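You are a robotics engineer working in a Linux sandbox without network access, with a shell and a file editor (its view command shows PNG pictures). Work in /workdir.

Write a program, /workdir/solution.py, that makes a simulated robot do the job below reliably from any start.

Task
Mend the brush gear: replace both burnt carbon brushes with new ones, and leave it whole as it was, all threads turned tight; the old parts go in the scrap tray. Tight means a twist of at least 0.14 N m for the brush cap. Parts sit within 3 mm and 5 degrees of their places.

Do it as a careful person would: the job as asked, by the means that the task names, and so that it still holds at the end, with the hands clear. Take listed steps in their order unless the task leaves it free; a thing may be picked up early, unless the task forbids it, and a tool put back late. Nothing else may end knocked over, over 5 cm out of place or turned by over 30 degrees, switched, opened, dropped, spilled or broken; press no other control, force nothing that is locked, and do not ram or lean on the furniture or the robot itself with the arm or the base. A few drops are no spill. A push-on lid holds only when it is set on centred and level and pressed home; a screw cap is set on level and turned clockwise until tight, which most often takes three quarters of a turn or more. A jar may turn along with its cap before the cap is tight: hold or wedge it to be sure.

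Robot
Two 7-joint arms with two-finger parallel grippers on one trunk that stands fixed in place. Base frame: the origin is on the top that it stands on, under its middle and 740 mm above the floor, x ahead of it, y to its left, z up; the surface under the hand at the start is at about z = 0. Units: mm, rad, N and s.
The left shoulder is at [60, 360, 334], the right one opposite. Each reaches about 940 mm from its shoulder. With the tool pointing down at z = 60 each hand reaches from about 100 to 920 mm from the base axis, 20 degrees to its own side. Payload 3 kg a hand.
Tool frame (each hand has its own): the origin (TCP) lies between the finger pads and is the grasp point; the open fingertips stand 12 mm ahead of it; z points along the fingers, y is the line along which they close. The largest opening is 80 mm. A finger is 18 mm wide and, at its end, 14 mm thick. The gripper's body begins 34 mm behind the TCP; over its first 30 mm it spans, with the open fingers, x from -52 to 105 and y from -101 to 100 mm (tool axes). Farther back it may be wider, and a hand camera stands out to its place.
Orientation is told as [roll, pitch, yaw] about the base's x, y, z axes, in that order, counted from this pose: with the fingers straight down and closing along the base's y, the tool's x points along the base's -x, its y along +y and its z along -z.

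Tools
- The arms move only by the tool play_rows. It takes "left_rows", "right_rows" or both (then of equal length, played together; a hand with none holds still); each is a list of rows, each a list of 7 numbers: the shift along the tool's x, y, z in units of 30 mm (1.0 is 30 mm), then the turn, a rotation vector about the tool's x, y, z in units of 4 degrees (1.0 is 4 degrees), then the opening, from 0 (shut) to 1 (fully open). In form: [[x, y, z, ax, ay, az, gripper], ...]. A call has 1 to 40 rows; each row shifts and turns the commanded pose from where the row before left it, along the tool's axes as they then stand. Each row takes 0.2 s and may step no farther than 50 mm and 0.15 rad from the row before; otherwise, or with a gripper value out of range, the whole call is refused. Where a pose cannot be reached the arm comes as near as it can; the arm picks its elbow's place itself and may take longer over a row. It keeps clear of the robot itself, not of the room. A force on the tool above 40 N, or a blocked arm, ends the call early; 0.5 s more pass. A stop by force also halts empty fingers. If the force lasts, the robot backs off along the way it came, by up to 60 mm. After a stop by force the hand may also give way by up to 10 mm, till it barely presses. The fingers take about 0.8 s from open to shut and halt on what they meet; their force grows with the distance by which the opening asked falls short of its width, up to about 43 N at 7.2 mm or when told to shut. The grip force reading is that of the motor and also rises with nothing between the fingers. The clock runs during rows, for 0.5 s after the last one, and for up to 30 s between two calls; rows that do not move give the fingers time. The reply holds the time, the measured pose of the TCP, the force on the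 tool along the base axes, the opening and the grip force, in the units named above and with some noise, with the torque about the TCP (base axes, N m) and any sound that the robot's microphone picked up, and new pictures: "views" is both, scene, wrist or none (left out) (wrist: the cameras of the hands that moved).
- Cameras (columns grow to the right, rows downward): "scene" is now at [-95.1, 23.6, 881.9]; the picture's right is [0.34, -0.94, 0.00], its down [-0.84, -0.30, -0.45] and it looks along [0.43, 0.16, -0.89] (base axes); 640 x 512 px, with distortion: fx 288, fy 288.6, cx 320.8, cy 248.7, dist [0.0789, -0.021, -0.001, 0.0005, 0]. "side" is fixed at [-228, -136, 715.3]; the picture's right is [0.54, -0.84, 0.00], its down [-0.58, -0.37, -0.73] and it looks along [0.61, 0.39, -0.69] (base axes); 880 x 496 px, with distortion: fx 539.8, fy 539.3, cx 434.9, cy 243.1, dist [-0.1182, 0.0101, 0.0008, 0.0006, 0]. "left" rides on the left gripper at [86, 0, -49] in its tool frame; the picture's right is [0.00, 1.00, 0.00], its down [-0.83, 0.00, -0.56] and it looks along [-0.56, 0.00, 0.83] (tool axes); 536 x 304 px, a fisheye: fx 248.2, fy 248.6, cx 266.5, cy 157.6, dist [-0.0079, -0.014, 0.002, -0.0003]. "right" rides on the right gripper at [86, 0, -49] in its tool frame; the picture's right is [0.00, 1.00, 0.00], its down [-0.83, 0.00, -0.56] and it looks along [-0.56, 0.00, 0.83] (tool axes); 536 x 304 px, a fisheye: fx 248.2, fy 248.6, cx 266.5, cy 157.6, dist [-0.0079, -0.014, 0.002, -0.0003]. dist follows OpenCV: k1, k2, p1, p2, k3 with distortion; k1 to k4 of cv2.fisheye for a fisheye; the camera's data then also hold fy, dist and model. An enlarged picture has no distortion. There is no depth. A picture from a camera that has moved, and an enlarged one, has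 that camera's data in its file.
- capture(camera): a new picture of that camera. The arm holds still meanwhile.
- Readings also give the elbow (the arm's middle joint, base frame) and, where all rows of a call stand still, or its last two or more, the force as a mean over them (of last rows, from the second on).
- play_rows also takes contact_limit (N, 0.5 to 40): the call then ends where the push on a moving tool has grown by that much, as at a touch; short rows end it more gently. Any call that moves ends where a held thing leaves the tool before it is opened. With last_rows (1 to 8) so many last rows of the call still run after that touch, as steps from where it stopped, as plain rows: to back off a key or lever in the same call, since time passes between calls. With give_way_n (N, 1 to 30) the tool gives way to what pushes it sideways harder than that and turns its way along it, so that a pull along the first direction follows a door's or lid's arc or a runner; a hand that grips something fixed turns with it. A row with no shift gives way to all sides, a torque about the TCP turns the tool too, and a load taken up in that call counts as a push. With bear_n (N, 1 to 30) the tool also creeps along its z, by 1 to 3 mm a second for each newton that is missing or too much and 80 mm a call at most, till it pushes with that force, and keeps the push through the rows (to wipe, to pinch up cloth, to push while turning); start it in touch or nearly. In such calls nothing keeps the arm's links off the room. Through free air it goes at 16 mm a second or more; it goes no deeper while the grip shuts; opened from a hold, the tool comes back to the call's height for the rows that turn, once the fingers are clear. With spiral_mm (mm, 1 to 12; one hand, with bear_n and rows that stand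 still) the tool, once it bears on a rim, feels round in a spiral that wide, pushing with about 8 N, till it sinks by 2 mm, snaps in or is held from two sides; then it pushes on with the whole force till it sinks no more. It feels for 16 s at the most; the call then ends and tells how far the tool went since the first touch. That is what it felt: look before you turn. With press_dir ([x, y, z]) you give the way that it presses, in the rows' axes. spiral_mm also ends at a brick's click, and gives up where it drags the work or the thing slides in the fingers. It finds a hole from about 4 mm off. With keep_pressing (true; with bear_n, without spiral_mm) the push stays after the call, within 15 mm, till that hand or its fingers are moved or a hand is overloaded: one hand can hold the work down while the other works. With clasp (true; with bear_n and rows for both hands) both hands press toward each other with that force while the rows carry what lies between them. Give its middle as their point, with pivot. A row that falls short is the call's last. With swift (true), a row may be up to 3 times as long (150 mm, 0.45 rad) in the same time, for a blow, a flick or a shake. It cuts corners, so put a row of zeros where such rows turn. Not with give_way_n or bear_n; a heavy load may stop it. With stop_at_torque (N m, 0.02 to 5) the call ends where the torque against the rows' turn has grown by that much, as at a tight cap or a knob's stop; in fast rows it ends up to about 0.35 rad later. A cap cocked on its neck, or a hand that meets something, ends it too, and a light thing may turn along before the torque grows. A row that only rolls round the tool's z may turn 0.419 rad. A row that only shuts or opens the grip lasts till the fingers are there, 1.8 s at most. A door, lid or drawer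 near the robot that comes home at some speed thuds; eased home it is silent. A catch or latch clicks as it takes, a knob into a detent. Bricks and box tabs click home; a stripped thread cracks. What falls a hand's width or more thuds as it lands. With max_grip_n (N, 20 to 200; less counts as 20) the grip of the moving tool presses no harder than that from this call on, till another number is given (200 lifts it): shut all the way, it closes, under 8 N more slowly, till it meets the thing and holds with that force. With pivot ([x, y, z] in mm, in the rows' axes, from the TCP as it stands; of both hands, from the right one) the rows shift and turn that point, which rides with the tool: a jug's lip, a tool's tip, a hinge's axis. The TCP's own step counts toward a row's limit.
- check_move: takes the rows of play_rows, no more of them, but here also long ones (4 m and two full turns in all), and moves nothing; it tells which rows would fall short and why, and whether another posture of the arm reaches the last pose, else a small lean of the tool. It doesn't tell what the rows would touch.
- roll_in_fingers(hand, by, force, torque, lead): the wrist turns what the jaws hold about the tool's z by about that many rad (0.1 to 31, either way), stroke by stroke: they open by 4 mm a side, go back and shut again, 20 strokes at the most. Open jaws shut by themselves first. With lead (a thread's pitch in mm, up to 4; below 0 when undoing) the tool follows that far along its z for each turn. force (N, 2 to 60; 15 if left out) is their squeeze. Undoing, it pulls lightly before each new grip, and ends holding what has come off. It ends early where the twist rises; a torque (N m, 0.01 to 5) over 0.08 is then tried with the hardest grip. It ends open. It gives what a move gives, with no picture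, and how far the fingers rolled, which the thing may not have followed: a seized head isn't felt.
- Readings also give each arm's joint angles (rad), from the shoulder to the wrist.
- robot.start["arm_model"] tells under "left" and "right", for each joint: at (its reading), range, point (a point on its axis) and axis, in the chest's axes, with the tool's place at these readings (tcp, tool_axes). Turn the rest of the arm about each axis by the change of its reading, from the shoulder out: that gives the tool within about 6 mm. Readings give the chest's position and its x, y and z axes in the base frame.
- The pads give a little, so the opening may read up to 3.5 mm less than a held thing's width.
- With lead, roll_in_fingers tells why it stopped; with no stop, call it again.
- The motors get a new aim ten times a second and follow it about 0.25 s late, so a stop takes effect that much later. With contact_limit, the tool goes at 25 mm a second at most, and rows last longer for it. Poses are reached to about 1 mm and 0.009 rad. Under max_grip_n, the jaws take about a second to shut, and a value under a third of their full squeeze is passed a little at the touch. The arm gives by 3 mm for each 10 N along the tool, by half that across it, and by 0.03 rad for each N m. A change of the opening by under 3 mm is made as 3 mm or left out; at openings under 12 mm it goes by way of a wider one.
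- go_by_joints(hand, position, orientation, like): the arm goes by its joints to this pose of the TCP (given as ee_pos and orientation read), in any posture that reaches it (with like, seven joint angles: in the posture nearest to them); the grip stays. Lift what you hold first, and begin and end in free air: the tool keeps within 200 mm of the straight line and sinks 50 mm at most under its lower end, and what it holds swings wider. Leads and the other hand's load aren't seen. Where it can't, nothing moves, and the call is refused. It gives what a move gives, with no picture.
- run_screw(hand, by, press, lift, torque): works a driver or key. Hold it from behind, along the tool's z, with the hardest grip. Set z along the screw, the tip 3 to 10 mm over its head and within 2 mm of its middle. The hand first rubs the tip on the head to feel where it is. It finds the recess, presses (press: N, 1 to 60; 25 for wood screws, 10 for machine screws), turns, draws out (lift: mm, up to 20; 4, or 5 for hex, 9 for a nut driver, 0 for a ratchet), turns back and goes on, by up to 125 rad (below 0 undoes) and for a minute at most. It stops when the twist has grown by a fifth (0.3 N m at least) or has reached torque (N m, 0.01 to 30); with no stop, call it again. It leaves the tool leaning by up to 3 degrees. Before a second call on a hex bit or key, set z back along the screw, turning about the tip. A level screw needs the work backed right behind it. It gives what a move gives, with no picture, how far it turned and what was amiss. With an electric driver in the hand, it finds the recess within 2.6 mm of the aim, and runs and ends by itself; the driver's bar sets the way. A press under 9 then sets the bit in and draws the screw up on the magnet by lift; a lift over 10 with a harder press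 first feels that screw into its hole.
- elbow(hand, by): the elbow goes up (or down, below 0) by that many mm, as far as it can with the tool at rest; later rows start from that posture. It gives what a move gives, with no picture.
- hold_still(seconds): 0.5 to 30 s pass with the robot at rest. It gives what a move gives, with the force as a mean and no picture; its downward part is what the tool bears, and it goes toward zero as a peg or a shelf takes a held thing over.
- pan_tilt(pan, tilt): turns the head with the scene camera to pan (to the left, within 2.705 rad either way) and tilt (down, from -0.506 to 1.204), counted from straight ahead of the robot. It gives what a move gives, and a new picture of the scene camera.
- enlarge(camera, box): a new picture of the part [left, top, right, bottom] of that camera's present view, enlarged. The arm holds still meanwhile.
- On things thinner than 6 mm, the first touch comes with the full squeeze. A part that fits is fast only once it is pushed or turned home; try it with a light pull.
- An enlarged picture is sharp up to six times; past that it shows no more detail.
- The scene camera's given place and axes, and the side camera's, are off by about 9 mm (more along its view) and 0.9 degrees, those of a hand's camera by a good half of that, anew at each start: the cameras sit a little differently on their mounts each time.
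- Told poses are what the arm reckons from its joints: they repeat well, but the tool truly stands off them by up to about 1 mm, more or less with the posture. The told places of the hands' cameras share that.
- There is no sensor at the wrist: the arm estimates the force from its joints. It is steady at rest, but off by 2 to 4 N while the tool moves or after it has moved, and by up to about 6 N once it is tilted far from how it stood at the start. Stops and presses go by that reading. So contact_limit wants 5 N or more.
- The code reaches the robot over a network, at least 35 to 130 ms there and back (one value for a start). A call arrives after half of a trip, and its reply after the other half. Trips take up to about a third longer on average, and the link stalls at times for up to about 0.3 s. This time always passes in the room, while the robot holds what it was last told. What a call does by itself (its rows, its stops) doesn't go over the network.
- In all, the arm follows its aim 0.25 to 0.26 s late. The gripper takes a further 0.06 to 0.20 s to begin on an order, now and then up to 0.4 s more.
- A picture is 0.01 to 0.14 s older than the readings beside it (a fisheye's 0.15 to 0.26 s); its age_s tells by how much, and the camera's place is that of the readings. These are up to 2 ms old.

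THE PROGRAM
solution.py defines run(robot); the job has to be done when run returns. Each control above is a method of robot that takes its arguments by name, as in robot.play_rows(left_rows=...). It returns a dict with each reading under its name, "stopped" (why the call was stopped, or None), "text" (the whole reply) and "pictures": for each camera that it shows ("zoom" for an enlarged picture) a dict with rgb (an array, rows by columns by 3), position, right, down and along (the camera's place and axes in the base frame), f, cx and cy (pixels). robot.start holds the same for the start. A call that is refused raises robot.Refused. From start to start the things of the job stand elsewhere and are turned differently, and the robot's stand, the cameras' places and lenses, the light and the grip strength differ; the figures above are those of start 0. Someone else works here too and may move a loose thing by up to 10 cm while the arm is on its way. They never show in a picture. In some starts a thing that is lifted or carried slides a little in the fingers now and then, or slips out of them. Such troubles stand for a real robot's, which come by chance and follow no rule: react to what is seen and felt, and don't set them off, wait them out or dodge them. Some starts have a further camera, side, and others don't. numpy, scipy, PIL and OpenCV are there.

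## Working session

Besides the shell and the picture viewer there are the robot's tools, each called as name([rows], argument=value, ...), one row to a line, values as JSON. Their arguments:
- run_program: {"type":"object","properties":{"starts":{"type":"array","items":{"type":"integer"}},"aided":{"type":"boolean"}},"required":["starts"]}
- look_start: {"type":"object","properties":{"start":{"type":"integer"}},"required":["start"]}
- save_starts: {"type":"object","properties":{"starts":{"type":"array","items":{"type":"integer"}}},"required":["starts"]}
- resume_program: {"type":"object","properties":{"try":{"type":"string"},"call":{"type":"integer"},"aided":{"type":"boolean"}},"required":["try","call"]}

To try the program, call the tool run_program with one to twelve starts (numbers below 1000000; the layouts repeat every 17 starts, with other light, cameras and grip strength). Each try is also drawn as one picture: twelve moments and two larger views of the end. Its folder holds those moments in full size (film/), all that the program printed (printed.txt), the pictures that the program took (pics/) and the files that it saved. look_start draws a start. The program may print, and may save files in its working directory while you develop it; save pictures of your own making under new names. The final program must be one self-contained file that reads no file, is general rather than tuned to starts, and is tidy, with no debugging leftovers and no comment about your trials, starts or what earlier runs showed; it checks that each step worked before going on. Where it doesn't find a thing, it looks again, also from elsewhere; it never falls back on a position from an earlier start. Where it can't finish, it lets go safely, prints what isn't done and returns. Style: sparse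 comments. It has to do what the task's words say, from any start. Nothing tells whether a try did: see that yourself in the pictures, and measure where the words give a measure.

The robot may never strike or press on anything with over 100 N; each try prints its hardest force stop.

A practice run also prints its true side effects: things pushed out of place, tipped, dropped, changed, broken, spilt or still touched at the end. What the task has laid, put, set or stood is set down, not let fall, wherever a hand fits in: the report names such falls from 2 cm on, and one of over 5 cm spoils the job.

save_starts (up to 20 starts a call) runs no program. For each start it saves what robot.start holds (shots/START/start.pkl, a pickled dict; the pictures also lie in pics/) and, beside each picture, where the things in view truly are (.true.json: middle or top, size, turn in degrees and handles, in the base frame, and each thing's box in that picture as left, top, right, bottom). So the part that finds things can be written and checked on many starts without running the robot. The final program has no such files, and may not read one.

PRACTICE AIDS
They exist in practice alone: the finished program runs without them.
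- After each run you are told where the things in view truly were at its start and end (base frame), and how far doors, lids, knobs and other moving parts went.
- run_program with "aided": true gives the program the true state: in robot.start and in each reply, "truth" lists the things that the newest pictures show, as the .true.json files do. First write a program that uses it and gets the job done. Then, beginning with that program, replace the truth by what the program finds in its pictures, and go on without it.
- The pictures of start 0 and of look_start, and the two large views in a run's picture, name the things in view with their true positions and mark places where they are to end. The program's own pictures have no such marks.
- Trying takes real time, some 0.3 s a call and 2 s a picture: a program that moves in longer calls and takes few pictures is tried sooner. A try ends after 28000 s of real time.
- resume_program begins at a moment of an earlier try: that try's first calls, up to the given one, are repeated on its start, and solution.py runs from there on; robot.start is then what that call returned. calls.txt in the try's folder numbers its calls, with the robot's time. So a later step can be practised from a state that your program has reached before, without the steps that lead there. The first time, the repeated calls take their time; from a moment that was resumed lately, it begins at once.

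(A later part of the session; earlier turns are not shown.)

run_program(starts=[133,134,135,136,137,138,139,140,141])

```text
start 133: the program ran to its end; ended at 657 s after 405 calls; force stops 0; side effects: none; picture: runs/062_start133/film.png
truly, at the start (base frame, mm): new carbon brush middle [399.0, 200.0, 6.0], turned -172.0 degrees; new carbon brush middle [164.0, 131.0, 23.0], turned 95.0 degrees; brush guard middle [290.0, 64.0, 104.0], turned -135.0 degrees; scrap top [495.0, 240.0, 4.0], turned -128.0 degrees; leaflet middle [612.0, 7.0, 133.0], turned -143.0 degrees; yellow coil middle [523.0, 460.0, 12.0], turned -116.0 degrees; blue coil middle [590.0, 392.0, 12.0], turned -139.0 degrees; blue coil middle [590.0, 534.0, 12.0], turned -150.0 degrees; red coil middle [654.0, 463.0, 12.0], turned -155.0 degrees; hand nut middle [633.0, 315.0, 8.0], turned -135.0 degrees; scrap tray middle [495.0, 240.0, 15.0], turned -128.0 degrees; connection board middle [721.0, 368.0, 9.0], turned -135.0 degrees
truly, at the end (base frame, mm): new carbon brush middle [314.0, 88.0, 81.0], turned 45.0 degrees; new carbon brush middle [265.0, 39.0, 81.0], turned 45.0 degrees; brush guard middle [290.0, 64.0, 104.0], turned -135.0 degrees; burnt carbon brush middle [480.0, 218.0, 27.0], turned -135.0 degrees; burnt carbon brush middle [513.0, 259.0, 27.0], turned -135.0 degrees; scrap top [495.0, 240.0, 4.0], turned -128.0 degrees; leaflet middle [612.0, 7.0, 133.0], turned -143.0 degrees; scrap tray middle [495.0, 240.0, 15.0], turned -128.0 degrees

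start 134: the program ran to its end; ended at 574 s after 402 calls; force stops 0; side effects: none; picture: runs/062_start134/film.png
truly, at the start (base frame, mm): new carbon brush middle [382.0, -24.0, 23.0], turned -84.0 degrees; new carbon brush middle [241.0, 256.0, 23.0], turned 0.0 degrees; brush guard middle [290.0, 64.0, 104.0], turned -135.0 degrees; scrap top [490.0, 194.0, 4.0], turned -147.0 degrees; leaflet middle [556.0, -63.0, 133.0], turned -142.0 degrees; scrap tray middle [490.0, 194.0, 15.0], turned -147.0 degrees; blue coil middle [590.0, 392.0, 12.0], turned -139.0 degrees; yellow coil middle [523.0, 460.0, 12.0], turned -116.0 degrees; hand nut middle [633.0, 315.0, 8.0], turned -135.0 degrees; red coil middle [654.0, 463.0, 12.0], turned -155.0 degrees; blue coil middle [590.0, 534.0, 12.0], turned -150.0 degrees; connection board middle [721.0, 368.0, 9.0], turned -135.0 degrees
truly, at the end (base frame, mm): new carbon brush middle [314.0, 88.0, 81.0], turned 44.0 degrees; new carbon brush middle [265.0, 39.0, 81.0], turned 45.0 degrees; brush guard middle [290.0, 64.0, 104.0], turned -135.0 degrees; burnt carbon brush middle [471.0, 180.0, 27.0], turned -136.0 degrees; burnt carbon brush middle [514.0, 208.0, 27.0], turned -136.0 degrees; scrap top [491.0, 194.0, 4.0], turned -147.0 degrees; leaflet middle [556.0, -63.0, 133.0], turned -142.0 degrees; scrap tray middle [491.0, 194.0, 15.0], turned -147.0 degrees

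start 135: the program ran to its end; ended at 554 s after 355 calls; force stops 0; side effects: none; picture: runs/062_start135/film.png
truly, at the start (base frame, mm): new carbon brush middle [154.0, 131.0, 23.0], turned -133.0 degrees; new carbon brush middle [326.0, -24.0, 23.0], turned 0.0 degrees; brush guard middle [290.0, 64.0, 104.0], turned -135.0 degrees; scrap top [487.0, 162.0, 4.0], turned -129.0 degrees; leaflet middle [539.0, -44.0, 133.0], turned -135.0 degrees; yellow coil middle [523.0, 460.0, 12.0], turned -116.0 degrees; blue coil middle [590.0, 392.0, 12.0], turned -139.0 degrees; hand nut middle [633.0, 315.0, 8.0], turned -135.0 degrees; red coil middle [654.0, 463.0, 12.0], turned -155.0 degrees; blue coil middle [590.0, 534.0, 12.0], turned -150.0 degrees; scrap tray middle [487.0, 162.0, 15.0], turned -129.0 degrees; connection board middle [721.0, 368.0, 9.0], turned -135.0 degrees
truly, at the end (base frame, mm): new carbon brush middle [265.0, 39.0, 81.0], turned -135.0 degrees; new carbon brush middle [315.0, 89.0, 81.0], turned -135.0 degrees; brush guard middle [290.0, 64.0, 104.0], turned -135.0 degrees; burnt carbon brush middle [474.0, 142.0, 27.0], turned -135.0 degrees; burnt carbon brush middle [505.0, 182.0, 27.0], turned -135.0 degrees; scrap top [487.0, 163.0, 4.0], turned -129.0 degrees; leaflet middle [539.0, -44.0, 133.0], turned -135.0 degrees; scrap tray middle [487.0, 163.0, 15.0], turned -129.0 degrees

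start 136: the program ran to its end; ended at 495 s after 333 calls; force stops 0; side effects: none; picture: runs/062_start136/film.png
truly, at the start (base frame, mm): new carbon brush middle [179.0, 134.0, 23.0], turned -106.0 degrees; new carbon brush middle [239.0, 246.0, 23.0], turned 113.0 degrees; brush guard middle [290.0, 64.0, 104.0], turned -135.0 degrees; scrap top [456.0, 192.0, 4.0], turned 151.0 degrees; leaflet middle [568.0, -24.0, 133.0], turned -127.0 degrees; yellow coil middle [523.0, 460.0, 12.0], turned -116.0 degrees; blue coil middle [590.0, 392.0, 12.0], turned -139.0 degrees; blue coil middle [590.0, 534.0, 12.0], turned -150.0 degrees; red coil middle [654.0, 463.0, 12.0], turned -155.0 degrees; hand nut middle [633.0, 315.0, 8.0], turned -135.0 degrees; scrap tray middle [456.0, 192.0, 15.0], turned 151.0 degrees; connection board middle [721.0, 368.0, 9.0], turned -135.0 degrees
truly, at the end (base frame, mm): new carbon brush middle [315.0, 88.0, 81.0], turned -135.0 degrees; new carbon brush middle [265.0, 39.0, 81.0], turned 45.0 degrees; brush guard middle [290.0, 64.0, 104.0], turned -135.0 degrees; burnt carbon brush middle [480.0, 180.0, 27.0], turned -135.0 degrees; burnt carbon brush middle [433.0, 205.0, 27.0], turned -135.0 degrees; scrap top [456.0, 192.0, 4.0], turned 151.0 degrees; scrap tray middle [456.0, 192.0, 15.0], turned 151.0 degrees; leaflet middle [568.0, -24.0, 133.0], turned -127.0 degrees

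start 137: the program ran to its end; ended at 548 s after 366 calls; force stops 0; side effects: none; picture: runs/062_start137/film.png
truly, at the start (base frame, mm): new carbon brush middle [231.0, 426.0, 23.0], turned 59.0 degrees; new carbon brush middle [340.0, 293.0, 23.0], turned 44.0 degrees; brush guard middle [325.0, 99.0, 104.0], turned -135.0 degrees; scrap top [487.0, 224.0, 4.0], turned -30.0 degrees; leaflet middle [639.0, 59.0, 133.0], turned -130.0 degrees; scrap tray middle [487.0, 224.0, 15.0], turned -30.0 degrees; yellow coil middle [559.0, 495.0, 12.0], turned -116.0 degrees; blue coil middle [626.0, 428.0, 12.0], turned -139.0 degrees; blue coil middle [626.0, 569.0, 12.0], turned -150.0 degrees; hand nut middle [668.0, 350.0, 8.0], turned -135.0 degrees; red coil middle [689.0, 499.0, 12.0], turned -155.0 degrees
truly, at the end (base frame, mm): new carbon brush middle [300.0, 74.0, 81.0], turned 45.0 degrees; new carbon brush middle [350.0, 124.0, 81.0], turned 45.0 degrees; brush guard middle [325.0, 99.0, 104.0], turned -135.0 degrees; burnt carbon brush middle [513.0, 211.0, 27.0], turned -135.0 degrees; burnt carbon brush middle [466.0, 236.0, 27.0], turned -135.0 degrees; scrap top [487.0, 225.0, 4.0], turned -30.0 degrees; scrap tray middle [487.0, 225.0, 15.0], turned -30.0 degrees; leaflet middle [639.0, 59.0, 133.0], turned -130.0 degrees

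start 138: the program ran to its end; ended at 571 s after 388 calls; force stops 0; side effects: none; picture: runs/062_start138/film.png
truly, at the start (base frame, mm): new carbon brush middle [259.0, 173.0, 23.0], turned 34.0 degrees; new carbon brush middle [384.0, 428.0, 23.0], turned -92.0 degrees; brush guard middle [325.0, 99.0, 104.0], turned -135.0 degrees; scrap top [512.0, 263.0, 4.0], turned 54.0 degrees; leaflet middle [550.0, -36.0, 133.0], turned -120.0 degrees; yellow coil middle [559.0, 495.0, 12.0], turned -116.0 degrees; blue coil middle [626.0, 569.0, 12.0], turned -150.0 degrees; blue coil middle [626.0, 428.0, 12.0], turned -139.0 degrees
truly, at the end (base frame, mm): new carbon brush middle [350.0, 124.0, 81.0], turned 45.0 degrees; new carbon brush middle [300.0, 74.0, 81.0], turned 45.0 degrees; brush guard middle [325.0, 99.0, 104.0], turned -135.0 degrees; burnt carbon brush middle [499.0, 241.0, 27.0], turned -135.0 degrees; burnt carbon brush middle [523.0, 274.0, 27.0], turned -75.0 degrees; scrap top [512.0, 263.0, 4.0], turned 54.0 degrees; leaflet middle [550.0, -36.0, 133.0], turned -120.0 degrees; scrap tray middle [512.0, 263.0, 15.0], turned 54.0 degrees

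start 139: the program ran to its end; ended at 563 s after 389 calls; force stops 0; side effects: none; picture: runs/062_start139/film.png
truly, at the start (base frame, mm): new carbon brush middle [94.0, 56.0, 23.0], turned -133.0 degrees; new carbon brush middle [189.0, 81.0, 23.0], turned 163.0 degrees; brush guard middle [219.0, -7.0, 104.0], turned -135.0 degrees; scrap top [369.0, 123.0, 4.0], turned 135.0 degrees; leaflet middle [510.0, -24.0, 133.0], turned -135.0 degrees; hand nut middle [562.0, 244.0, 8.0], turned -135.0 degrees; blue coil middle [520.0, 322.0, 12.0], turned -139.0 degrees; connection board middle [651.0, 297.0, 9.0], turned -135.0 degrees; red coil middle [583.0, 392.0, 12.0], turned -155.0 degrees; yellow coil middle [453.0, 389.0, 12.0], turned -116.0 degrees; blue coil middle [520.0, 463.0, 12.0], turned -150.0 degrees
truly, at the end (base frame, mm): new carbon brush middle [194.0, -32.0, 81.0], turned 45.0 degrees; new carbon brush middle [244.0, 17.0, 81.0], turned -135.0 degrees; brush guard middle [219.0, -7.0, 104.0], turned -135.0 degrees; burnt carbon brush middle [388.0, 106.0, 27.0], turned -135.0 degrees; burnt carbon brush middle [350.0, 142.0, 27.0], turned -135.0 degrees; scrap top [369.0, 123.0, 4.0], turned 135.0 degrees; scrap tray middle [369.0, 123.0, 15.0], turned 135.0 degrees; leaflet middle [510.0, -24.0, 133.0], turned -135.0 degrees

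start 140: the program ran to its end; ended at 499 s after 338 calls; force stops 1, the hardest at 40 N; side effects: none; picture: runs/062_start140/film.png
truly, at the start (base frame, mm): new carbon brush middle [225.0, 216.0, 23.0], turned -112.0 degrees; new carbon brush middle [255.0, 184.0, 23.0], turned 30.0 degrees; brush guard middle [325.0, 99.0, 104.0], turned -135.0 degrees; scrap top [485.0, 221.0, 4.0], turned 169.0 degrees; leaflet middle [596.0, 25.0, 133.0], turned -140.0 degrees; yellow coil middle [559.0, 495.0, 12.0], turned -116.0 degrees; blue coil middle [626.0, 428.0, 12.0], turned -139.0 degrees; blue coil middle [626.0, 569.0, 12.0], turned -150.0 degrees; red coil middle [689.0, 499.0, 12.0], turned -155.0 degrees; hand nut middle [668.0, 350.0, 8.0], turned -135.0 degrees; scrap tray middle [485.0, 221.0, 15.0], turned 169.0 degrees; connection board middle [757.0, 403.0, 9.0], turned -135.0 degrees
truly, at the end (base frame, mm): new carbon brush middle [301.0, 74.0, 81.0], turned -134.0 degrees; new carbon brush middle [350.0, 124.0, 81.0], turned 45.0 degrees; brush guard middle [325.0, 99.0, 104.0], turned -135.0 degrees; burnt carbon brush middle [512.0, 214.0, 27.0], turned -135.0 degrees; burnt carbon brush middle [459.0, 225.0, 27.0], turned -135.0 degrees; scrap top [485.0, 221.0, 4.0], turned 169.0 degrees; scrap tray middle [485.0, 221.0, 15.0], turned 169.0 degrees; leaflet middle [596.0, 25.0, 133.0], turned -140.0 degrees

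start 141: the program ran to its end; ended at 506 s after 341 calls; force stops 0; side effects: none; picture: runs/062_start141/film.png
truly, at the start (base frame, mm): new carbon brush middle [252.0, 280.0, 23.0], turned 91.0 degrees; new carbon brush middle [134.0, 94.0, 23.0], turned 109.0 degrees; brush guard middle [255.0, 28.0, 104.0], turned -135.0 degrees; scrap top [418.0, 164.0, 4.0], turned -148.0 degrees; yellow coil middle [488.0, 424.0, 12.0], turned -116.0 degrees; leaflet middle [523.0, -34.0, 133.0], turned -132.0 degrees; blue coil middle [555.0, 357.0, 12.0], turned -139.0 degrees; blue coil middle [555.0, 499.0, 12.0], turned -150.0 degrees; red coil middle [619.0, 428.0, 12.0], turned -155.0 degrees; hand nut middle [598.0, 279.0, 8.0], turned -135.0 degrees; scrap tray middle [418.0, 164.0, 15.0], turned -148.0 degrees; connection board middle [686.0, 332.0, 9.0], turned -135.0 degrees
truly, at the end (base frame, mm): new carbon brush middle [230.0, 4.0, 81.0], turned 46.0 degrees; new carbon brush middle [279.0, 53.0, 81.0], turned 46.0 degrees; brush guard middle [255.0, 28.0, 104.0], turned -134.0 degrees; burnt carbon brush middle [398.0, 148.0, 27.0], turned -134.0 degrees; burnt carbon brush middle [441.0, 177.0, 27.0], turned -134.0 degrees; scrap top [418.0, 164.0, 4.0], turned -148.0 degrees; leaflet middle [523.0, -34.0, 133.0], turned -132.0 degrees; scrap tray middle [418.0, 164.0, 15.0], turned -148.0 degrees
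```

```bash
cd /workdir; for d in runs/062_*; do echo "== $d: printed: $(cat $d/printed.txt | head -3)"; done; ls runs/062_start133; grep -n "roll_in_fingers\|stop_at_torque" runs/062_start133/calls.txt | cut -c1-260 | head -60
```

```text
== runs/062_start133: printed: 
== runs/062_start134: printed: 
== runs/062_start135: printed: 
== runs/062_start136: printed: 
== runs/062_start137: printed: 
== runs/062_start138: printed: 
== runs/062_start139: printed: 
== runs/062_start140: printed: 
== runs/062_start141: printed: 
calls.txt
film
film.png
pics
printed.txt
solution.py
```

View /workdir/runs/062_start133/film.png

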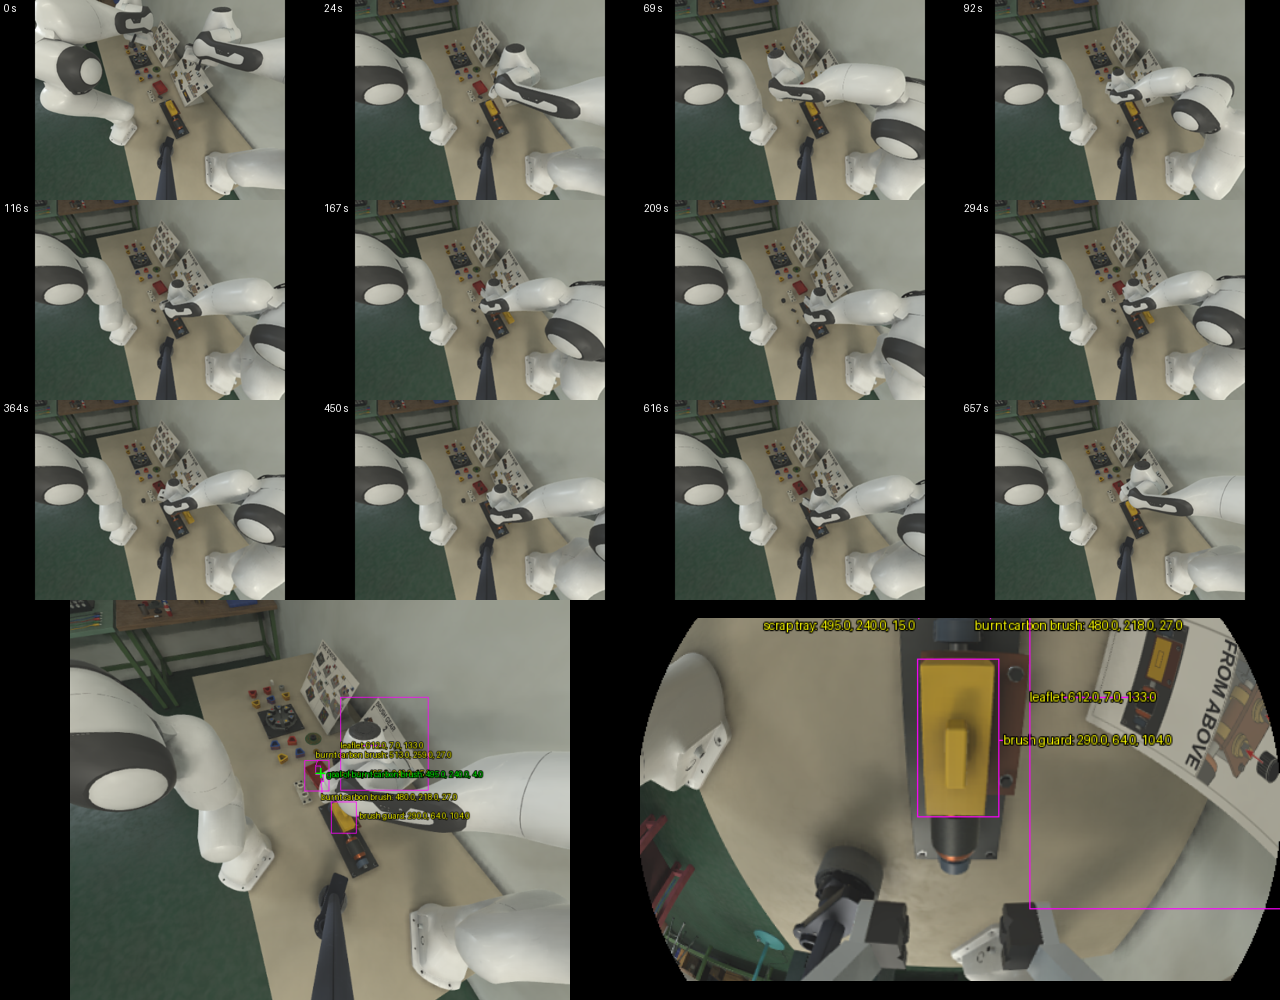

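```bash
cd /workdir; head -5 runs/062_start133/calls.txt | cut -c1-300; awk '{print $2,$3,$4}' runs/062_start133/calls.txt | head -3; grep -i -n "torque\|twist" runs/062_start133/calls.txt | cut -c1-260 | head -30; cat ev.sh
```

```text
1 1.8 s play_rows
2 3.7 s play_rows
3 4.6 s elbow
4 7.2 s play_rows
5 8.4 s elbow
1.8 s play_rows
3.7 s play_rows
4.6 s elbow
# ev.sh run from-pattern [n] : events
grep -v '^ ' runs/$1/log.txt | sed -n "/$2/,\$p" | sed 's/z\[ *-\?0\. *-\?0\. *100\.\]//g; s/  */ /g; s/\.0\b//g' | cut -c1-190 | head -${3:-30}
```

```bash
cd /workdir; sed -n 60,560p solution.py
```

```text
        return math.atan2(self.R[1, 0], self.R[0, 0])


def flat(x, y, z, yaw):
    return Pose((x, y, z), rot_z(yaw))


def camera_pose(pic):
    axes = np.column_stack([pic["right"], pic["down"], pic["along"]])
    return Pose(pic["position"], Rotation.from_matrix(axes).as_matrix())


class View:
    """An enlarged picture with its camera; `mount` is how the camera sits off its told place."""

    def __init__(self, pic, mount=None):
        self.pic = pic
        self.told, self.f, self.c = camera_pose(pic), pic["f"], vec(pic["cx"], pic["cy"])
        self.mount = np.zeros(6) if mount is None else mount
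        self.soft = cv2.GaussianBlur(np.asarray(pic["rgb"], np.float32), (0, 0), 0.9) + 2
        self.h, self.w = self.soft.shape[:2]
        self.clear = np.pad(np.ones((self.h - 4, self.w - 4), np.float32), 2)
        level = cv2.GaussianBlur(self.soft.mean(-1), (0, 0), 3)[..., None] + 0.2 * np.median(self.soft)
        self.slope = np.dstack([np.gradient(self.soft, axis=1), np.gradient(self.soft, axis=0)]) / level
        self.depth, self.colour, self.levels = np.full((self.h, self.w), 1e4, np.float32), {}, {}
        self.grain = max(0.006, np.percentile(np.linalg.norm(self.slope[..., :3], axis=-1), 45))

    def coarser(self, scale):
        """The same view with about `scale` times as many pixels a side."""
        k = 2 ** -round(-math.log2(min(scale, 1)))
        if k < 1 and k not in self.levels:
            def shrink(img, how=cv2.INTER_AREA):
                return cv2.resize(img, None, fx=k, fy=k, interpolation=how)

            cx, cy = (self.c + 0.5) * k - 0.5
            small = View({**self.pic, "rgb": shrink(self.pic["rgb"]), "f": self.f * k, "cx": cx, "cy": cy}, self.mount)
            small.told = self.told
            small.clear *= shrink(self.clear) > 0.99
            small.depth = shrink(self.depth, cv2.INTER_NEAREST)
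            small.colour = {name: shrink(img) for name, img in self.colour.items()}
            self.levels[k] = small
        return self.levels.get(k, self)

    @property
    def pose(self):
        return self.told * Pose(self.mount[:3], rotvec(self.mount[3:]))

    def project(self, pts, pose=None):
        q = (pose or self.pose).local(pts)
        return np.clip(q[..., :2] / np.maximum(q[..., 2:], 1e-3) * self.f + self.c, -1e4, 1e4)

    def shows(self, pts):
        """Pixels of some points, and whether neither a finger nor a known thing hides them."""
        px = self.project(pts)
        return px, (sample(self.clear, px) > 0.99) & (self.pose.local(pts)[..., 2] < sample(self.depth, px) + 4)

    def cover(self, pts):
        hull = cv2.convexHull(self.project(pts).astype(np.int32))
        cv2.fillConvexPoly(self.clear, hull, 0)
        cv2.polylines(self.clear, [hull], True, 0, 5)


def sample(img, px, how=cv2.INTER_LINEAR):
    shape = px.shape[:-1]
    m = px.reshape(-1, 2).astype(np.float32)
    pad = 1024 - len(m) % 1024
    m = np.vstack([m, np.zeros((pad, 2), np.float32)]).reshape(-1, 1024, 2)
    out = cv2.remap(img, m, None, how, borderMode=cv2.BORDER_REPLICATE)
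    out = out.reshape(-1, *img.shape[2:])
    return out[:len(out) - pad].reshape(*shape, *img.shape[2:])


def grid(x0, x1, y0, y1, step, z):
    x, y = np.meshgrid(np.arange(x0, x1, step), np.arange(y0, y1, step), indexing="ij")
    return np.stack([x, y, np.full(x.shape, z)], -1).astype(float)


class Prism:
    """A convex upright solid; `edges` names those that a picture shows, `colour` how its faces look."""

    def __init__(self, corners, z0, z1, edges="top side foot", colour=None, step=3.0):
        a = np.column_stack([corners, np.zeros(len(corners))])
        b = np.roll(a, -1, 0)
        length = np.linalg.norm(b - a, axis=1)
        along = (b - a) / length[:, None]
        out = np.cross(along, UP)
        self.normals = np.vstack([out, UP, -UP])
        self.offsets = np.r_[(out * a).sum(1), z1, -z0]
        self.corners = np.vstack([a + z0 * UP, a + z1 * UP])
        sharp = "crease" in edges
        rim, post = UP * (not sharp), UP * (not sharp or len(a) > 8)
        marks = []
        for i in range(len(a)):
            for t in spread(length[i], step):
                if "top" in edges:
                    marks.append([a[i] + t * along[i] + z1 * UP, along[i], UP, out[i], rim])
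                if "foot" in edges:
                    marks.append([a[i] + t * along[i] + z0 * UP, along[i], -UP, out[i], rim])
            if "side" in edges:
                marks += [[a[i] + (z0 + t) * UP, UP, out[i - 1], out[i], post] for t in spread(z1 - z0, step)]
        self.marks = np.array(marks).reshape(-1, 5, 3)
        self.colour = colour
        middle = a.mean(0)
        skin = [(a[i] + t * along[i] + (z0 + h) * UP, out[i])
                for i in range(len(a)) for t in spread(length[i], 2 * step) for h in spread(z1 - z0, 2 * step)]
        inner = [middle + k * (p - middle) for p in a for k in (0.3, 0.6)]
        if len(a) == 4 and min(length) > 40:
            inner = [a[0] + s * along[0] + t * along[1] for s in spread(length[0], 2 * step) for t in spread(length[1], 2 * step)]
        skin += [(p + z * UP, way) for p in inner for z, way in ((z0, -UP), (z1, UP))]
        self.skin = np.array(skin)

    def hides(self, pts, eye):
        room = self.offsets - 0.4 - pts @ self.normals.T
        rate = (eye - pts) @ self.normals.T
        t = room / np.where(np.abs(rate) < 1e-9, 1e-9, rate)
        return np.where(rate < 0, t, 0).max(1) < np.where(rate >= 0, t, 1).min(1)


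def spread(length, step):
    count = max(1, round(length / step))
    return (np.arange(count) + 0.5) * length / count


def block(x0, x1, y0, y1, z0, z1, *more):
    return Prism([(x0, y0), (x1, y0), (x1, y1), (x0, y1)], z0, z1, *more)


def drum(x, radius, z0, z1, *more):
    a = np.radians(np.arange(0, 360, 7.5))
    return Prism(np.column_stack([x + radius * np.cos(a), radius * np.sin(a)]), z0, z1, *more)


def facing(marks, eye):
    ray = eye - marks[:, 0]
    one, two = (ray * marks[:, 2]).sum(-1) > 0, (ray * marks[:, 3]).sum(-1) > 0
    return np.where(marks[:, 4, 2] > 0, one ^ two, one | two)


def outline(view, shape, pose):
    """The edge points of a shape that a view shows: points, pixels, normals and pixels per mm."""
    eye = pose.local(view.pose.p)
    marks = np.vstack([part.marks for part in shape])
    marks = marks[facing(marks, eye)]
    for part in shape:
        marks = marks[~part.hides(marks[:, 0], eye)]
    px, ok = view.shows(pose(marks[:, 0]))
    way = view.project(pose(marks[:, 0] + 0.2 * marks[:, 1])) - px
    normal = way[:, ::-1] * [1, -1] / (np.linalg.norm(way, axis=1, keepdims=True) + 1e-9)
    scale = view.f / np.linalg.norm(marks[:, 0] - eye, axis=1)
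    return marks[ok, 0], px[ok], normal[ok], scale[ok]


def faces(view, shape, part, pose):
    eye = pose.local(view.pose.p)
    pts, normal = part.skin[:, 0], part.skin[:, 1]
    pts = pts[((eye - pts) * normal).sum(1) > 0.2 * np.linalg.norm(eye - pts, axis=1)]
    for other in shape:
        pts = pts[~other.hides(pts, eye)]
    return pts


def edge_strength(view, px, normal):
    """Relative change of colour across the given normals."""
    slope = sample(view.slope, px)
    across = slope[..., :3] * normal[..., :1] + slope[..., 3:] * normal[..., 1:]
    return np.linalg.norm(across, axis=-1)


def find_edges(view, px, normal, span):
    steps = np.linspace(-1, 1, 25)
    way = normal[:, None] * (span[:, None] * steps)[..., None]
    side = normal[:, None, ::-1] * [1, -1]
    strength = np.mean([edge_strength(view, px[:, None] + way + k * side, normal[:, None]) for k in (-1.5, 0, 1.5)], 0)
    peak = (strength[:, 1:-1] >= strength[:, :-2]) & (strength[:, 1:-1] > strength[:, 2:])
    best = (np.sqrt(strength[:, 1:-1]) * peak * np.exp(-0.7 * steps[1:-1] ** 2)).argmax(1) + 1
    a, b, c = (strength[np.arange(len(px)), best + k] for k in (-1, 0, 1))
    at = steps[best] + np.clip(0.5 * (a - c) / np.minimum(a - 2 * b + c, -1e-9), -0.5, 0.5) * (steps[1] - steps[0])
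    return px + normal * (at * span)[:, None], np.clip(b / (4 * view.grain) - 0.5, 0, 1) * peak.any(1)


def nudged(pose, change):
    return Pose(pose.p + change[:3], rotvec(change[3:]) @ pose.R)


ON_TABLE = vec(30, 30, 0, 0, 0, 0.5)
SNUG = vec(1, 0.7, 1.5, 0, 0.004, 0)
SEATED = vec(0.5, 0.5, 6, 0, 0, 0)
FREE = vec(10, 10, 10, 0.15, 0.15, 0.15)


def fit(views, shape, pose, freedom=ON_TABLE, span=3.0, mount=None):
    """Moves a shape's edges onto those in the views; returns its pose and the share that matches."""
    prior = np.r_[freedom, vec(6, 6, 6, 0.012, 0.012, 0.012) * (mount is not None)]
    free = np.flatnonzero(prior)
    x = np.r_[np.zeros(6), np.zeros(6) if mount is None else mount]
    share = 0.0
    for reach in span * vec(1, 1, 0.7, 0.5, 0.35, 0.25, 0.2):
        found = []
        for view in views:
            pts, px, normal, scale = outline(view, shape, nudged(pose, x[:6]))
            if len(pts) > 3:
                wide = np.maximum(reach * scale, 2.5)
                found.append((view, pts, normal, wide, *find_edges(view, px, normal, wide)))
        if not found:
            return pose, 0.0

        def misses(x):
            at = nudged(pose, x[:6])
            own = Pose(x[6:9], rotvec(x[9:]))
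            return np.concatenate([((v.project(at(pts), None if mount is None else v.told * own) - to) * n).sum(1)
                                   for v, pts, n, _, to, _ in found])

        wide, trust = (np.concatenate([f[k] for f in found]) for k in (3, 5))
        miss = misses(x)
        slope = np.column_stack([(misses(x + 1e-3 * prior * (np.arange(12) == k)) - miss) * 1e3 for k in free])
        move = np.zeros(len(free))
        for _ in range(5):
            left = miss + slope @ move
            weight = trust / (1 + (left / (0.3 * wide)) ** 2) ** 2 / wide ** 2
            move = -np.linalg.solve(slope.T @ (slope * weight[:, None]) + np.eye(len(free)),
                                    slope.T @ (weight * miss) + x[free] / prior[free])
        x[free] += move * prior[free]
        if mount is not None:
            mount[:] = x[6:]
        share = np.mean(trust * (np.abs(left) < 0.5 * wide))
    return nudged(pose, x[:6]), share


class Kind:
    """A sort of loose thing: its parts, how it can rest, and across which widths and where along its z it is held."""

    def __init__(self, name, shape, rests, period, step, widths=(), holds=(0,)):
        self.name, self.shape, self.rests, self.period, self.step = name, shape, rests, period, step
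        self.widths, self.holds, self.hold = widths, holds, holds[0]
        self.corners = np.vstack([part.corners for part in shape])
        self.skin = np.vstack([self.corners] + [part.skin[:, 0] for part in shape])
        self.size = np.linalg.norm(np.ptp(self.corners, axis=0)) / 2

    def resting(self, x, y, floor, yaw, rest=np.eye(3)):
        R = rot_z(yaw) @ rest
        return Pose((x, y, floor - (self.corners @ R[2]).min()), R)


ALL, HALF, FULL = "top side foot crease", math.pi, 2 * math.pi
ON_END, ON_FACE, ON_EDGE, ON_HEAD = np.eye(3), rotvec([0, HALF / 2, 0]), rotvec([HALF / 2, 0, 0]), rotvec([HALF, 0, 0])
ASLANT = [ON_FACE @ rot_z(rad(roll)) for roll in (-50, 50)]

# The gear's frame lies on the table under the middle of the guard; x points away from the rotor.
PLATE = (-213.6, 115.3, -59.2, 55.3)
PLATE_TOP, DECK_TOP, NECK_TOP, TRAY_FLOOR = 8.0, 74.0, 88.0, 4.0
HOLDERS, BRUSH_SEAT, CAP_SEAT, GUARD_SEAT, CAP_LEAD = (35.0, -35.0), 81.0, 94.0, 93.4, 2.0
FRAME = [block(*PLATE, 0, PLATE_TOP), block(-63.5, 63.5, -54.6, 27.8, 65, DECK_TOP),
         block(-210, -63, -28, 28, 8, 70, ""), block(63, 99, -20, 20, 8, 64, ""), block(-56, 56, -50, 20, 8, 65, ""),
         block(-56, -42, -51, -37, DECK_TOP, 80, ""), block(42, 56, -51, -37, DECK_TOP, 80, "")]
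HOLDER = [drum(0, 18.5, DECK_TOP, 80, "top crease"), drum(0, 14.5, 80, NECK_TOP, "top"),
          block(-6.5, 6.5, -10.5, 10.5, NECK_TOP - 1, NECK_TOP, "top crease", None, 1.0)]


def guard_at(z):
    return [block(-58.5, 58.5, -23.5, 23.5, z - 19.4, z + 19.4, ALL, "brass"), block(-22, 22, -7, 7, z + 18.6, z + 40.6, "", "brass")]


def brush_of(body, head):
    return [block(-6, 6, -10, 10, -23, 20.6, "top side foot", body), block(-6, 6, -10, 10, 20.6, 23, ALL, head, 2)]


GUARD = Kind("guard", guard_at(0), [ON_END, ON_EDGE], (HALF, FULL), 3, (43.7, 13.4), [36.6])
CAP = Kind("brush cap", [drum(0, 18.8, -14, 11.5, "top side foot", "dark"), drum(0, 17, 11.5, 14, "top crease"),
                         drum(0, 15, -14, -13, "foot crease")], [ON_END, ON_FACE, ON_HEAD], (0, FULL, 0), 2, (37, 37), [6, 0, -6])
NEW, BURNT = (Kind(name, brush_of(*colours), [ON_END, ON_FACE, ON_EDGE, *ASLANT], (HALF, *[FULL] * 4), 1.5, (11.8, 19.8),
                   [21, *range(-16, 17, 4)])
              for name, *colours in (("new brush", "dark", "brass"), ("burnt brush", "rust", "soot")))
WALLS = [(-64, 64, 47, 49), (-64, 64, -49, -47), (67, 69, -44, 44), (-69, -67, -44, 44)]
TRAY = Kind("scrap tray", [block(-66, 66, -46, 46, 0, TRAY_FLOOR, "foot", "red", 6)]
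            + [block(*wall, TRAY_FLOOR, 30, "top", None, 6) for wall in WALLS], [ON_END], (HALF,), 4)
GEAR = FRAME + guard_at(GUARD_SEAT)


def stamp(votes, step, half, turns):
    """How well a rectangle covers the votes round each cell of a grid at its best turn, and that turn."""
    gap = max(step, 0.35 * min(half))
    count = math.ceil((np.hypot(*half) + 4 * gap) / step)
    cells = grid(-count, count + 1, -count, count + 1, 1, 0) * step
    scores = []
    for a in turns:
        out = (np.abs(cells @ rot_z(a))[..., :2] - half).max(-1)
        core, ring = out < 0, (out > gap) & (out < 3.5 * gap)
        scores.append(cv2.filter2D(votes.astype(np.float32), -1, core / core.sum() - ring / ring.sum()))
    return np.max(scores, 0), turns[np.argmax(scores, 0)]


def yellowness(rgb):
    r, g, b = np.moveaxis(rgb, -1, 0)
    return ramp(np.log(g / b), 0.45, 0.75) * ramp(np.log(r / g), 0.55, 0.4) * (r > 0.9 * g)


def spot_gear(view, near=None):
    """Rough pose of the gear from its yellow guard: x points away from the rotor."""
    if near is None:
        pts, turns = grid(0, 900, -500, 700, 4, 112), np.arange(0, math.pi, rad(5))
    else:
        pts, turns = grid(-140, 141, -140, 141, 4, 105) + near.p, near.yaw + np.radians(np.arange(-8, 9, 2))
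    px, seen = view.shows(pts)
    score, yaw = stamp(sample(yellowness(view.soft), px) * seen, 4, (58, 24), turns)
    best = np.unravel_index(score.argmax(), score.shape)
    if score[best] < 0.55:
        return None
    poses = [flat(*pts[best][:2], 0, yaw[best] + turn) for turn in ((0, math.pi) if near is None else (0,))]
    rotor = grid(-200, -120, -40, 41, 8, 10)
    return min(poses, key=lambda g: np.median(sample(view.soft.mean(-1), view.project(g(rotor)))))


def calibrate(ring, others, mount, rough):
    """Finds the gear and, in `mount`, the camera's error; `ring` are views that differ by a roll of the hand."""
    seen = []
    for view in ring:
        start = spot_gear(view, rough)
        if start is not None:
            pose, share = fit([view.coarser(0.5)], GEAR, start, FREE, 9)
            pose, share = fit([view], GEAR, pose, FREE, 3)
            if share > 0.5:
                seen.append((view, pose))
    if len(seen) < 3:
        return None
    pts = np.vstack([part.corners for part in GEAR[1:]])

    def misses(x):
        gear, own = flat(x[0], x[1], 0, x[2]), Pose(x[3:6], rotvec(x[6:]))
        off = [view.project(gear(pts), view.told * own) - view.project(pose(pts)) for view, pose in seen]
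        return np.r_[np.ravel(off) / math.sqrt(len(pts)), x[3:6] / 6, x[6:] / 0.01]

    x = least_squares(misses, np.r_[rough.p[:2], rough.yaw, mount], loss="soft_l1", x_scale="jac").x
    mount[:] = x[3:]
    gear, _ = fit(ring + others, GEAR, flat(x[0], x[1], 0, x[2]), vec(5, 5, 0, 0, 0, 0.05), 5, mount)
    gear, share = fit(ring, GEAR, gear, vec(5, 5, 0, 0.001, 0.001, 0), 2.5, mount)
    return flat(*gear.p, gear.yaw) if share > 0.5 else None


FAINT, LIKELY, FAIR, SURE = 0.15, 0.22, 0.36, 0.5


def table_tint(views):
    """The colour of the table top, which fills most of some views."""
    rgb = np.vstack([view.soft[view.clear > 0] for view in views])
    light = rgb.mean(1, keepdims=True)
    return np.median(light) * np.median(rgb / light, 0)


def hues(rgb, tint):
    """Brightness, redness and yellowness as against the table top."""
    c = rgb / tint.astype(np.float32)
    return c.mean(-1), np.log(c[..., 0] / c[..., 1]), np.log(c[..., 1] / c[..., 2])


def paint(view, tint):
    light, red, yellow = hues(view.soft, tint)
    view.colour = {
        "dark": ramp(light, 0.8, 0.62) * ramp(abs(red), 0.2, 0.12) * ramp(yellow, 0.2, 0.08),
        "brass": np.maximum(ramp(yellow, 0.15, 0.35), ramp(view.soft[..., 0], 235, 250)),
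        "red": ramp(red, 0.19, 0.31) * ramp(yellow, 0.15, 0.05),
        "rust": ramp(light, 0.68, 0.54) * ramp(red, 0.045, 0.105) * ramp(red, 0.345, 0.275) * ramp(yellow, 0.15, 0.08),
        "soot": ramp(light, 0.85, 0.7) * ramp(abs(red - 0.045), 0.12, 0.08) * ramp(abs(yellow - 0.05), 0.16, 0.1),
    }


def bare_table(view, tint):
    light, red, yellow = hues(cv2.GaussianBlur(view.soft, (0, 0), 1.5), tint)
    slope = np.linalg.norm(view.slope, axis=-1)
    even = (slope < max(0.035, 4.5 * view.grain)) & (light > 0.45) & (abs(red) < 0.1) & (abs(yellow - 0.08) < 0.15)
    even = cv2.morphologyEx((even * view.clear).astype(np.uint8), cv2.MORPH_OPEN, np.ones((3, 3)))
    _, label = cv2.connectedComponents(even, connectivity=4)
    area = np.bincount(label.ravel())
    keep = (area > 400) & (np.bincount(label.ravel(), yellow.ravel()) > -0.03 * area)
    keep[0] = False
    return cv2.morphologyEx(keep[label].astype(np.uint8), cv2.MORPH_CLOSE, np.ones((3, 3))) > 0


def depth_of(view, solids, grow=0.0):
    """For each pixel, the depth of the nearest of some (shape, pose) pairs."""
    depth = np.full((view.h, view.w), 1e4, np.float32)
    for shape, pose in solids:
        eye = pose.inv() * view.pose
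        for part in shape:
            px = view.project(pose(part.corners))
            (x0, y0), (x1, y1) = np.clip([px.min(0) - 30, px.max(0) + 30], 0, [view.w, view.h]).astype(int)
            rays = np.dstack([(grid(x0, x1, y0, y1, 1, 0)[..., :2] - view.c) / view.f, np.ones((x1 - x0, y1 - y0))])
            keep = slice(None) if len(part.normals) < 12 else np.r_[:len(part.normals) - 2:4, -2, -1]
            rate = (rays @ (part.normals[keep] @ eye.R).T).astype(np.float32)
            t = (part.offsets + grow - part.normals @ eye.p)[keep].astype(np.float32) / np.where(rate == 0, 1e-9, rate)
            enter, leave = np.where(rate < 0, t, 0).max(-1), np.where(rate >= 0, t, 1e4).min(-1)
            depth[y0:y1, x0:x1] = np.minimum(depth[y0:y1, x0:x1], np.where(enter < leave, enter, 1e4).T)
    return depth


def likeness(view, kind, pose, shifts):
    """How well a view shows a thing at each shift of its pose, and how much of it would be in sight."""
    pts, _, normal, _ = outline(view, kind.shape, pose)
    if len(pts) < 8:
        return np.zeros(len(shifts)), np.zeros(len(shifts))
    px, seen = view.shows(pose(pts) + shifts[:, None])
    edges = (ramp(edge_strength(view, px, normal), view.grain, view.grain + 0.1) * seen).sum(1) / (seen.sum(1) + 4)
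    score = edges
    for part in kind.shape:
        skin = faces(view, kind.shape, part, pose) if part.colour else ()
        if len(skin):
            px, part_seen = view.shows(pose(skin) + shifts[:, None])
            share = ((sample(view.colour[part.colour], px) * part_seen).sum(1) + 0.5) / (part_seen.sum(1) + 1)
            mere_stripe = part is not kind.shape[0] and pose.R[2, 2] < 0.5
            score = score * (0.5 + 0.5 * share if mere_stripe else share)
    return score, seen.mean(1) * min(1.0, len(pts) / len(kind.shape[0].marks) * 3)


def rate(views, kind, pose, shifts=np.zeros((1, 3))):
    score, weight = np.array([likeness(view, kind, pose, shifts) for view in views]).transpose(1, 0, 2)
    return (score * weight ** 2).sum(0) / ((weight ** 2).sum(0) + 0.1)


def seeds(views, kind, rest, pts, off_plate):
    """For each cell of a grid, how much the views agree that a thing rests there."""
    def votes(colour, heights):
        total, count = 0, 0.3 * len(heights)
        for z in heights:
            for view in views:
                px, seen = view.shows(pts + z * UP)
                total, count = total + sample(view.colour[colour], px) * seen, count + seen
        return total / count

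    pose = kind.resting(0, 0, 0, 0, kind.rests[rest])
    score, half, colours = 1.0, np.zeros(2), set()
    for part in kind.shape:
        box = pose(part.corners)
        if part.colour and np.hypot(*box.mean(0)[:2]) < 5:
            low, high = box[:, 2].min(), box[:, 2].max()
            score = score * votes(part.colour, [high] if high - low < 5 else low + (high - low) * vec(0.3, 0.8))
            half, colours = np.maximum(half, np.ptp(box, axis=0)[:2] / 2), colours | {part.colour}
    if colours == {"dark"}:
        score = score * off_plate
    return stamp(score, 2 * kind.step, half, np.arange(0, math.pi, rad(15)))[0]


def match(views, kind, at, floor, span, rests=None):
    """The best resting pose of a thing within `span` of a place, and its score."""
    def sharpness(view):
        _, seen = view.shows(at + np.outer([floor + 10, floor + 45], UP))
        return seen.any() * view.f / np.linalg.norm(view.pose.p - at)

    views = sorted((view for view in views if sharpness(view) > 0), key=sharpness, reverse=True)[:4]
    if not views:
        return None, 0.0
    coarse = [view.coarser(1.6 / kind.step / sharpness(view)) for view in views[:3]]
    shifts = grid(-span, span + 0.1, -span, span + 0.1, kind.step, 0).reshape(-1, 3)
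    tries = []
    for rest in range(len(kind.rests)) if rests is None else rests:
        reach = np.linalg.norm((kind.corners @ kind.rests[rest].T)[:, :2], axis=1).max()
        yaws = np.arange(0, max(kind.period[rest], 0.01), min(rad(15), 3.5 * kind.step / reach))
        poses = [kind.resting(at[0], at[1], floor, yaw, kind.rests[rest]) for yaw in yaws]
        scores = np.array([rate(coarse, kind, pose, shifts) for pose in poses])
        ranks = np.argsort(-scores.max(1))
        for k in (*ranks[:2], ranks[0], ranks[0]):
            shift = shifts[scores[k].argmax()]
            tries.append((scores[k].max(), poses[k].moved(shift)))
            scores[k, np.linalg.norm(shifts - shift, axis=1) < 2.1 * kind.step] = 0
    top = max(score for score, _ in tries)
    poses = [fit(views, kind.shape, pose, span=2 * kind.step)[0] for score, pose in tries if score >= 0.7 * top]
    return max(((pose, rate(views, kind, pose)[0]) for pose in poses), key=lambda found: found[1])


def search(views, kind, room, middle, radius, count, under):
    """Where the views may show `count` things of a kind: poses with their scores, the likeliest first."""
    pts = grid(-radius, radius, -radius, radius, 2 * kind.step, 0) + vec(middle[0], middle[1], 0)
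    pts[..., 2] = room.floor(pts)
    off_plate = ~room.on_plate(pts, 12) | (pts[..., 2] > PLATE_TOP)
    possible = room.bound[tuple(np.moveaxis(room.index(pts), -1, 0))] < under
    for other in room.things:
        if other.kind is kind and other.pose is not None:
            possible &= np.linalg.norm((pts - other.pose.p)[..., :2], axis=-1) > kind.size
    found = []
    for rest in range(len(kind.rests)):
        if sum(score > SURE for _, score in found) >= count:
            break
        hint = seeds(views, kind, rest, pts, off_plate) * possible
        for _ in range(3 + 2 * count):
            for pose, score in found:
                hint[np.linalg.norm((pts - pose.p)[..., :2], axis=-1) < kind.size * (score > SURE)] = 0
            cell = np.unravel_index(hint.argmax(), hint.shape)
            if hint[cell] < 0.15 or sum(score > SURE for _, score in found) >= count:
                break
            at = pts[cell]
            pose, score = match(views, kind, at * [1, 1, 0], at[2], 0.45 * kind.size, [rest])
            hint[np.linalg.norm(pts - at, axis=-1) < 0.7 * kind.size] = 0
            if score > LIKELY:
                found.append((pose, score))
    best = []
    for pose, score in sorted(found, key=lambda f: -f[1]):
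        if all(np.linalg.norm((pose.p - other.p)[:2]) > 0.8 * kind.size for other, _ in best):
            best.append((pose, score))
    return best[:count + 2]


def in_hand(view, kind, grip):
    """A held thing's pose in a view given in the tool's frame, and whether it has slid from `grip`."""
```

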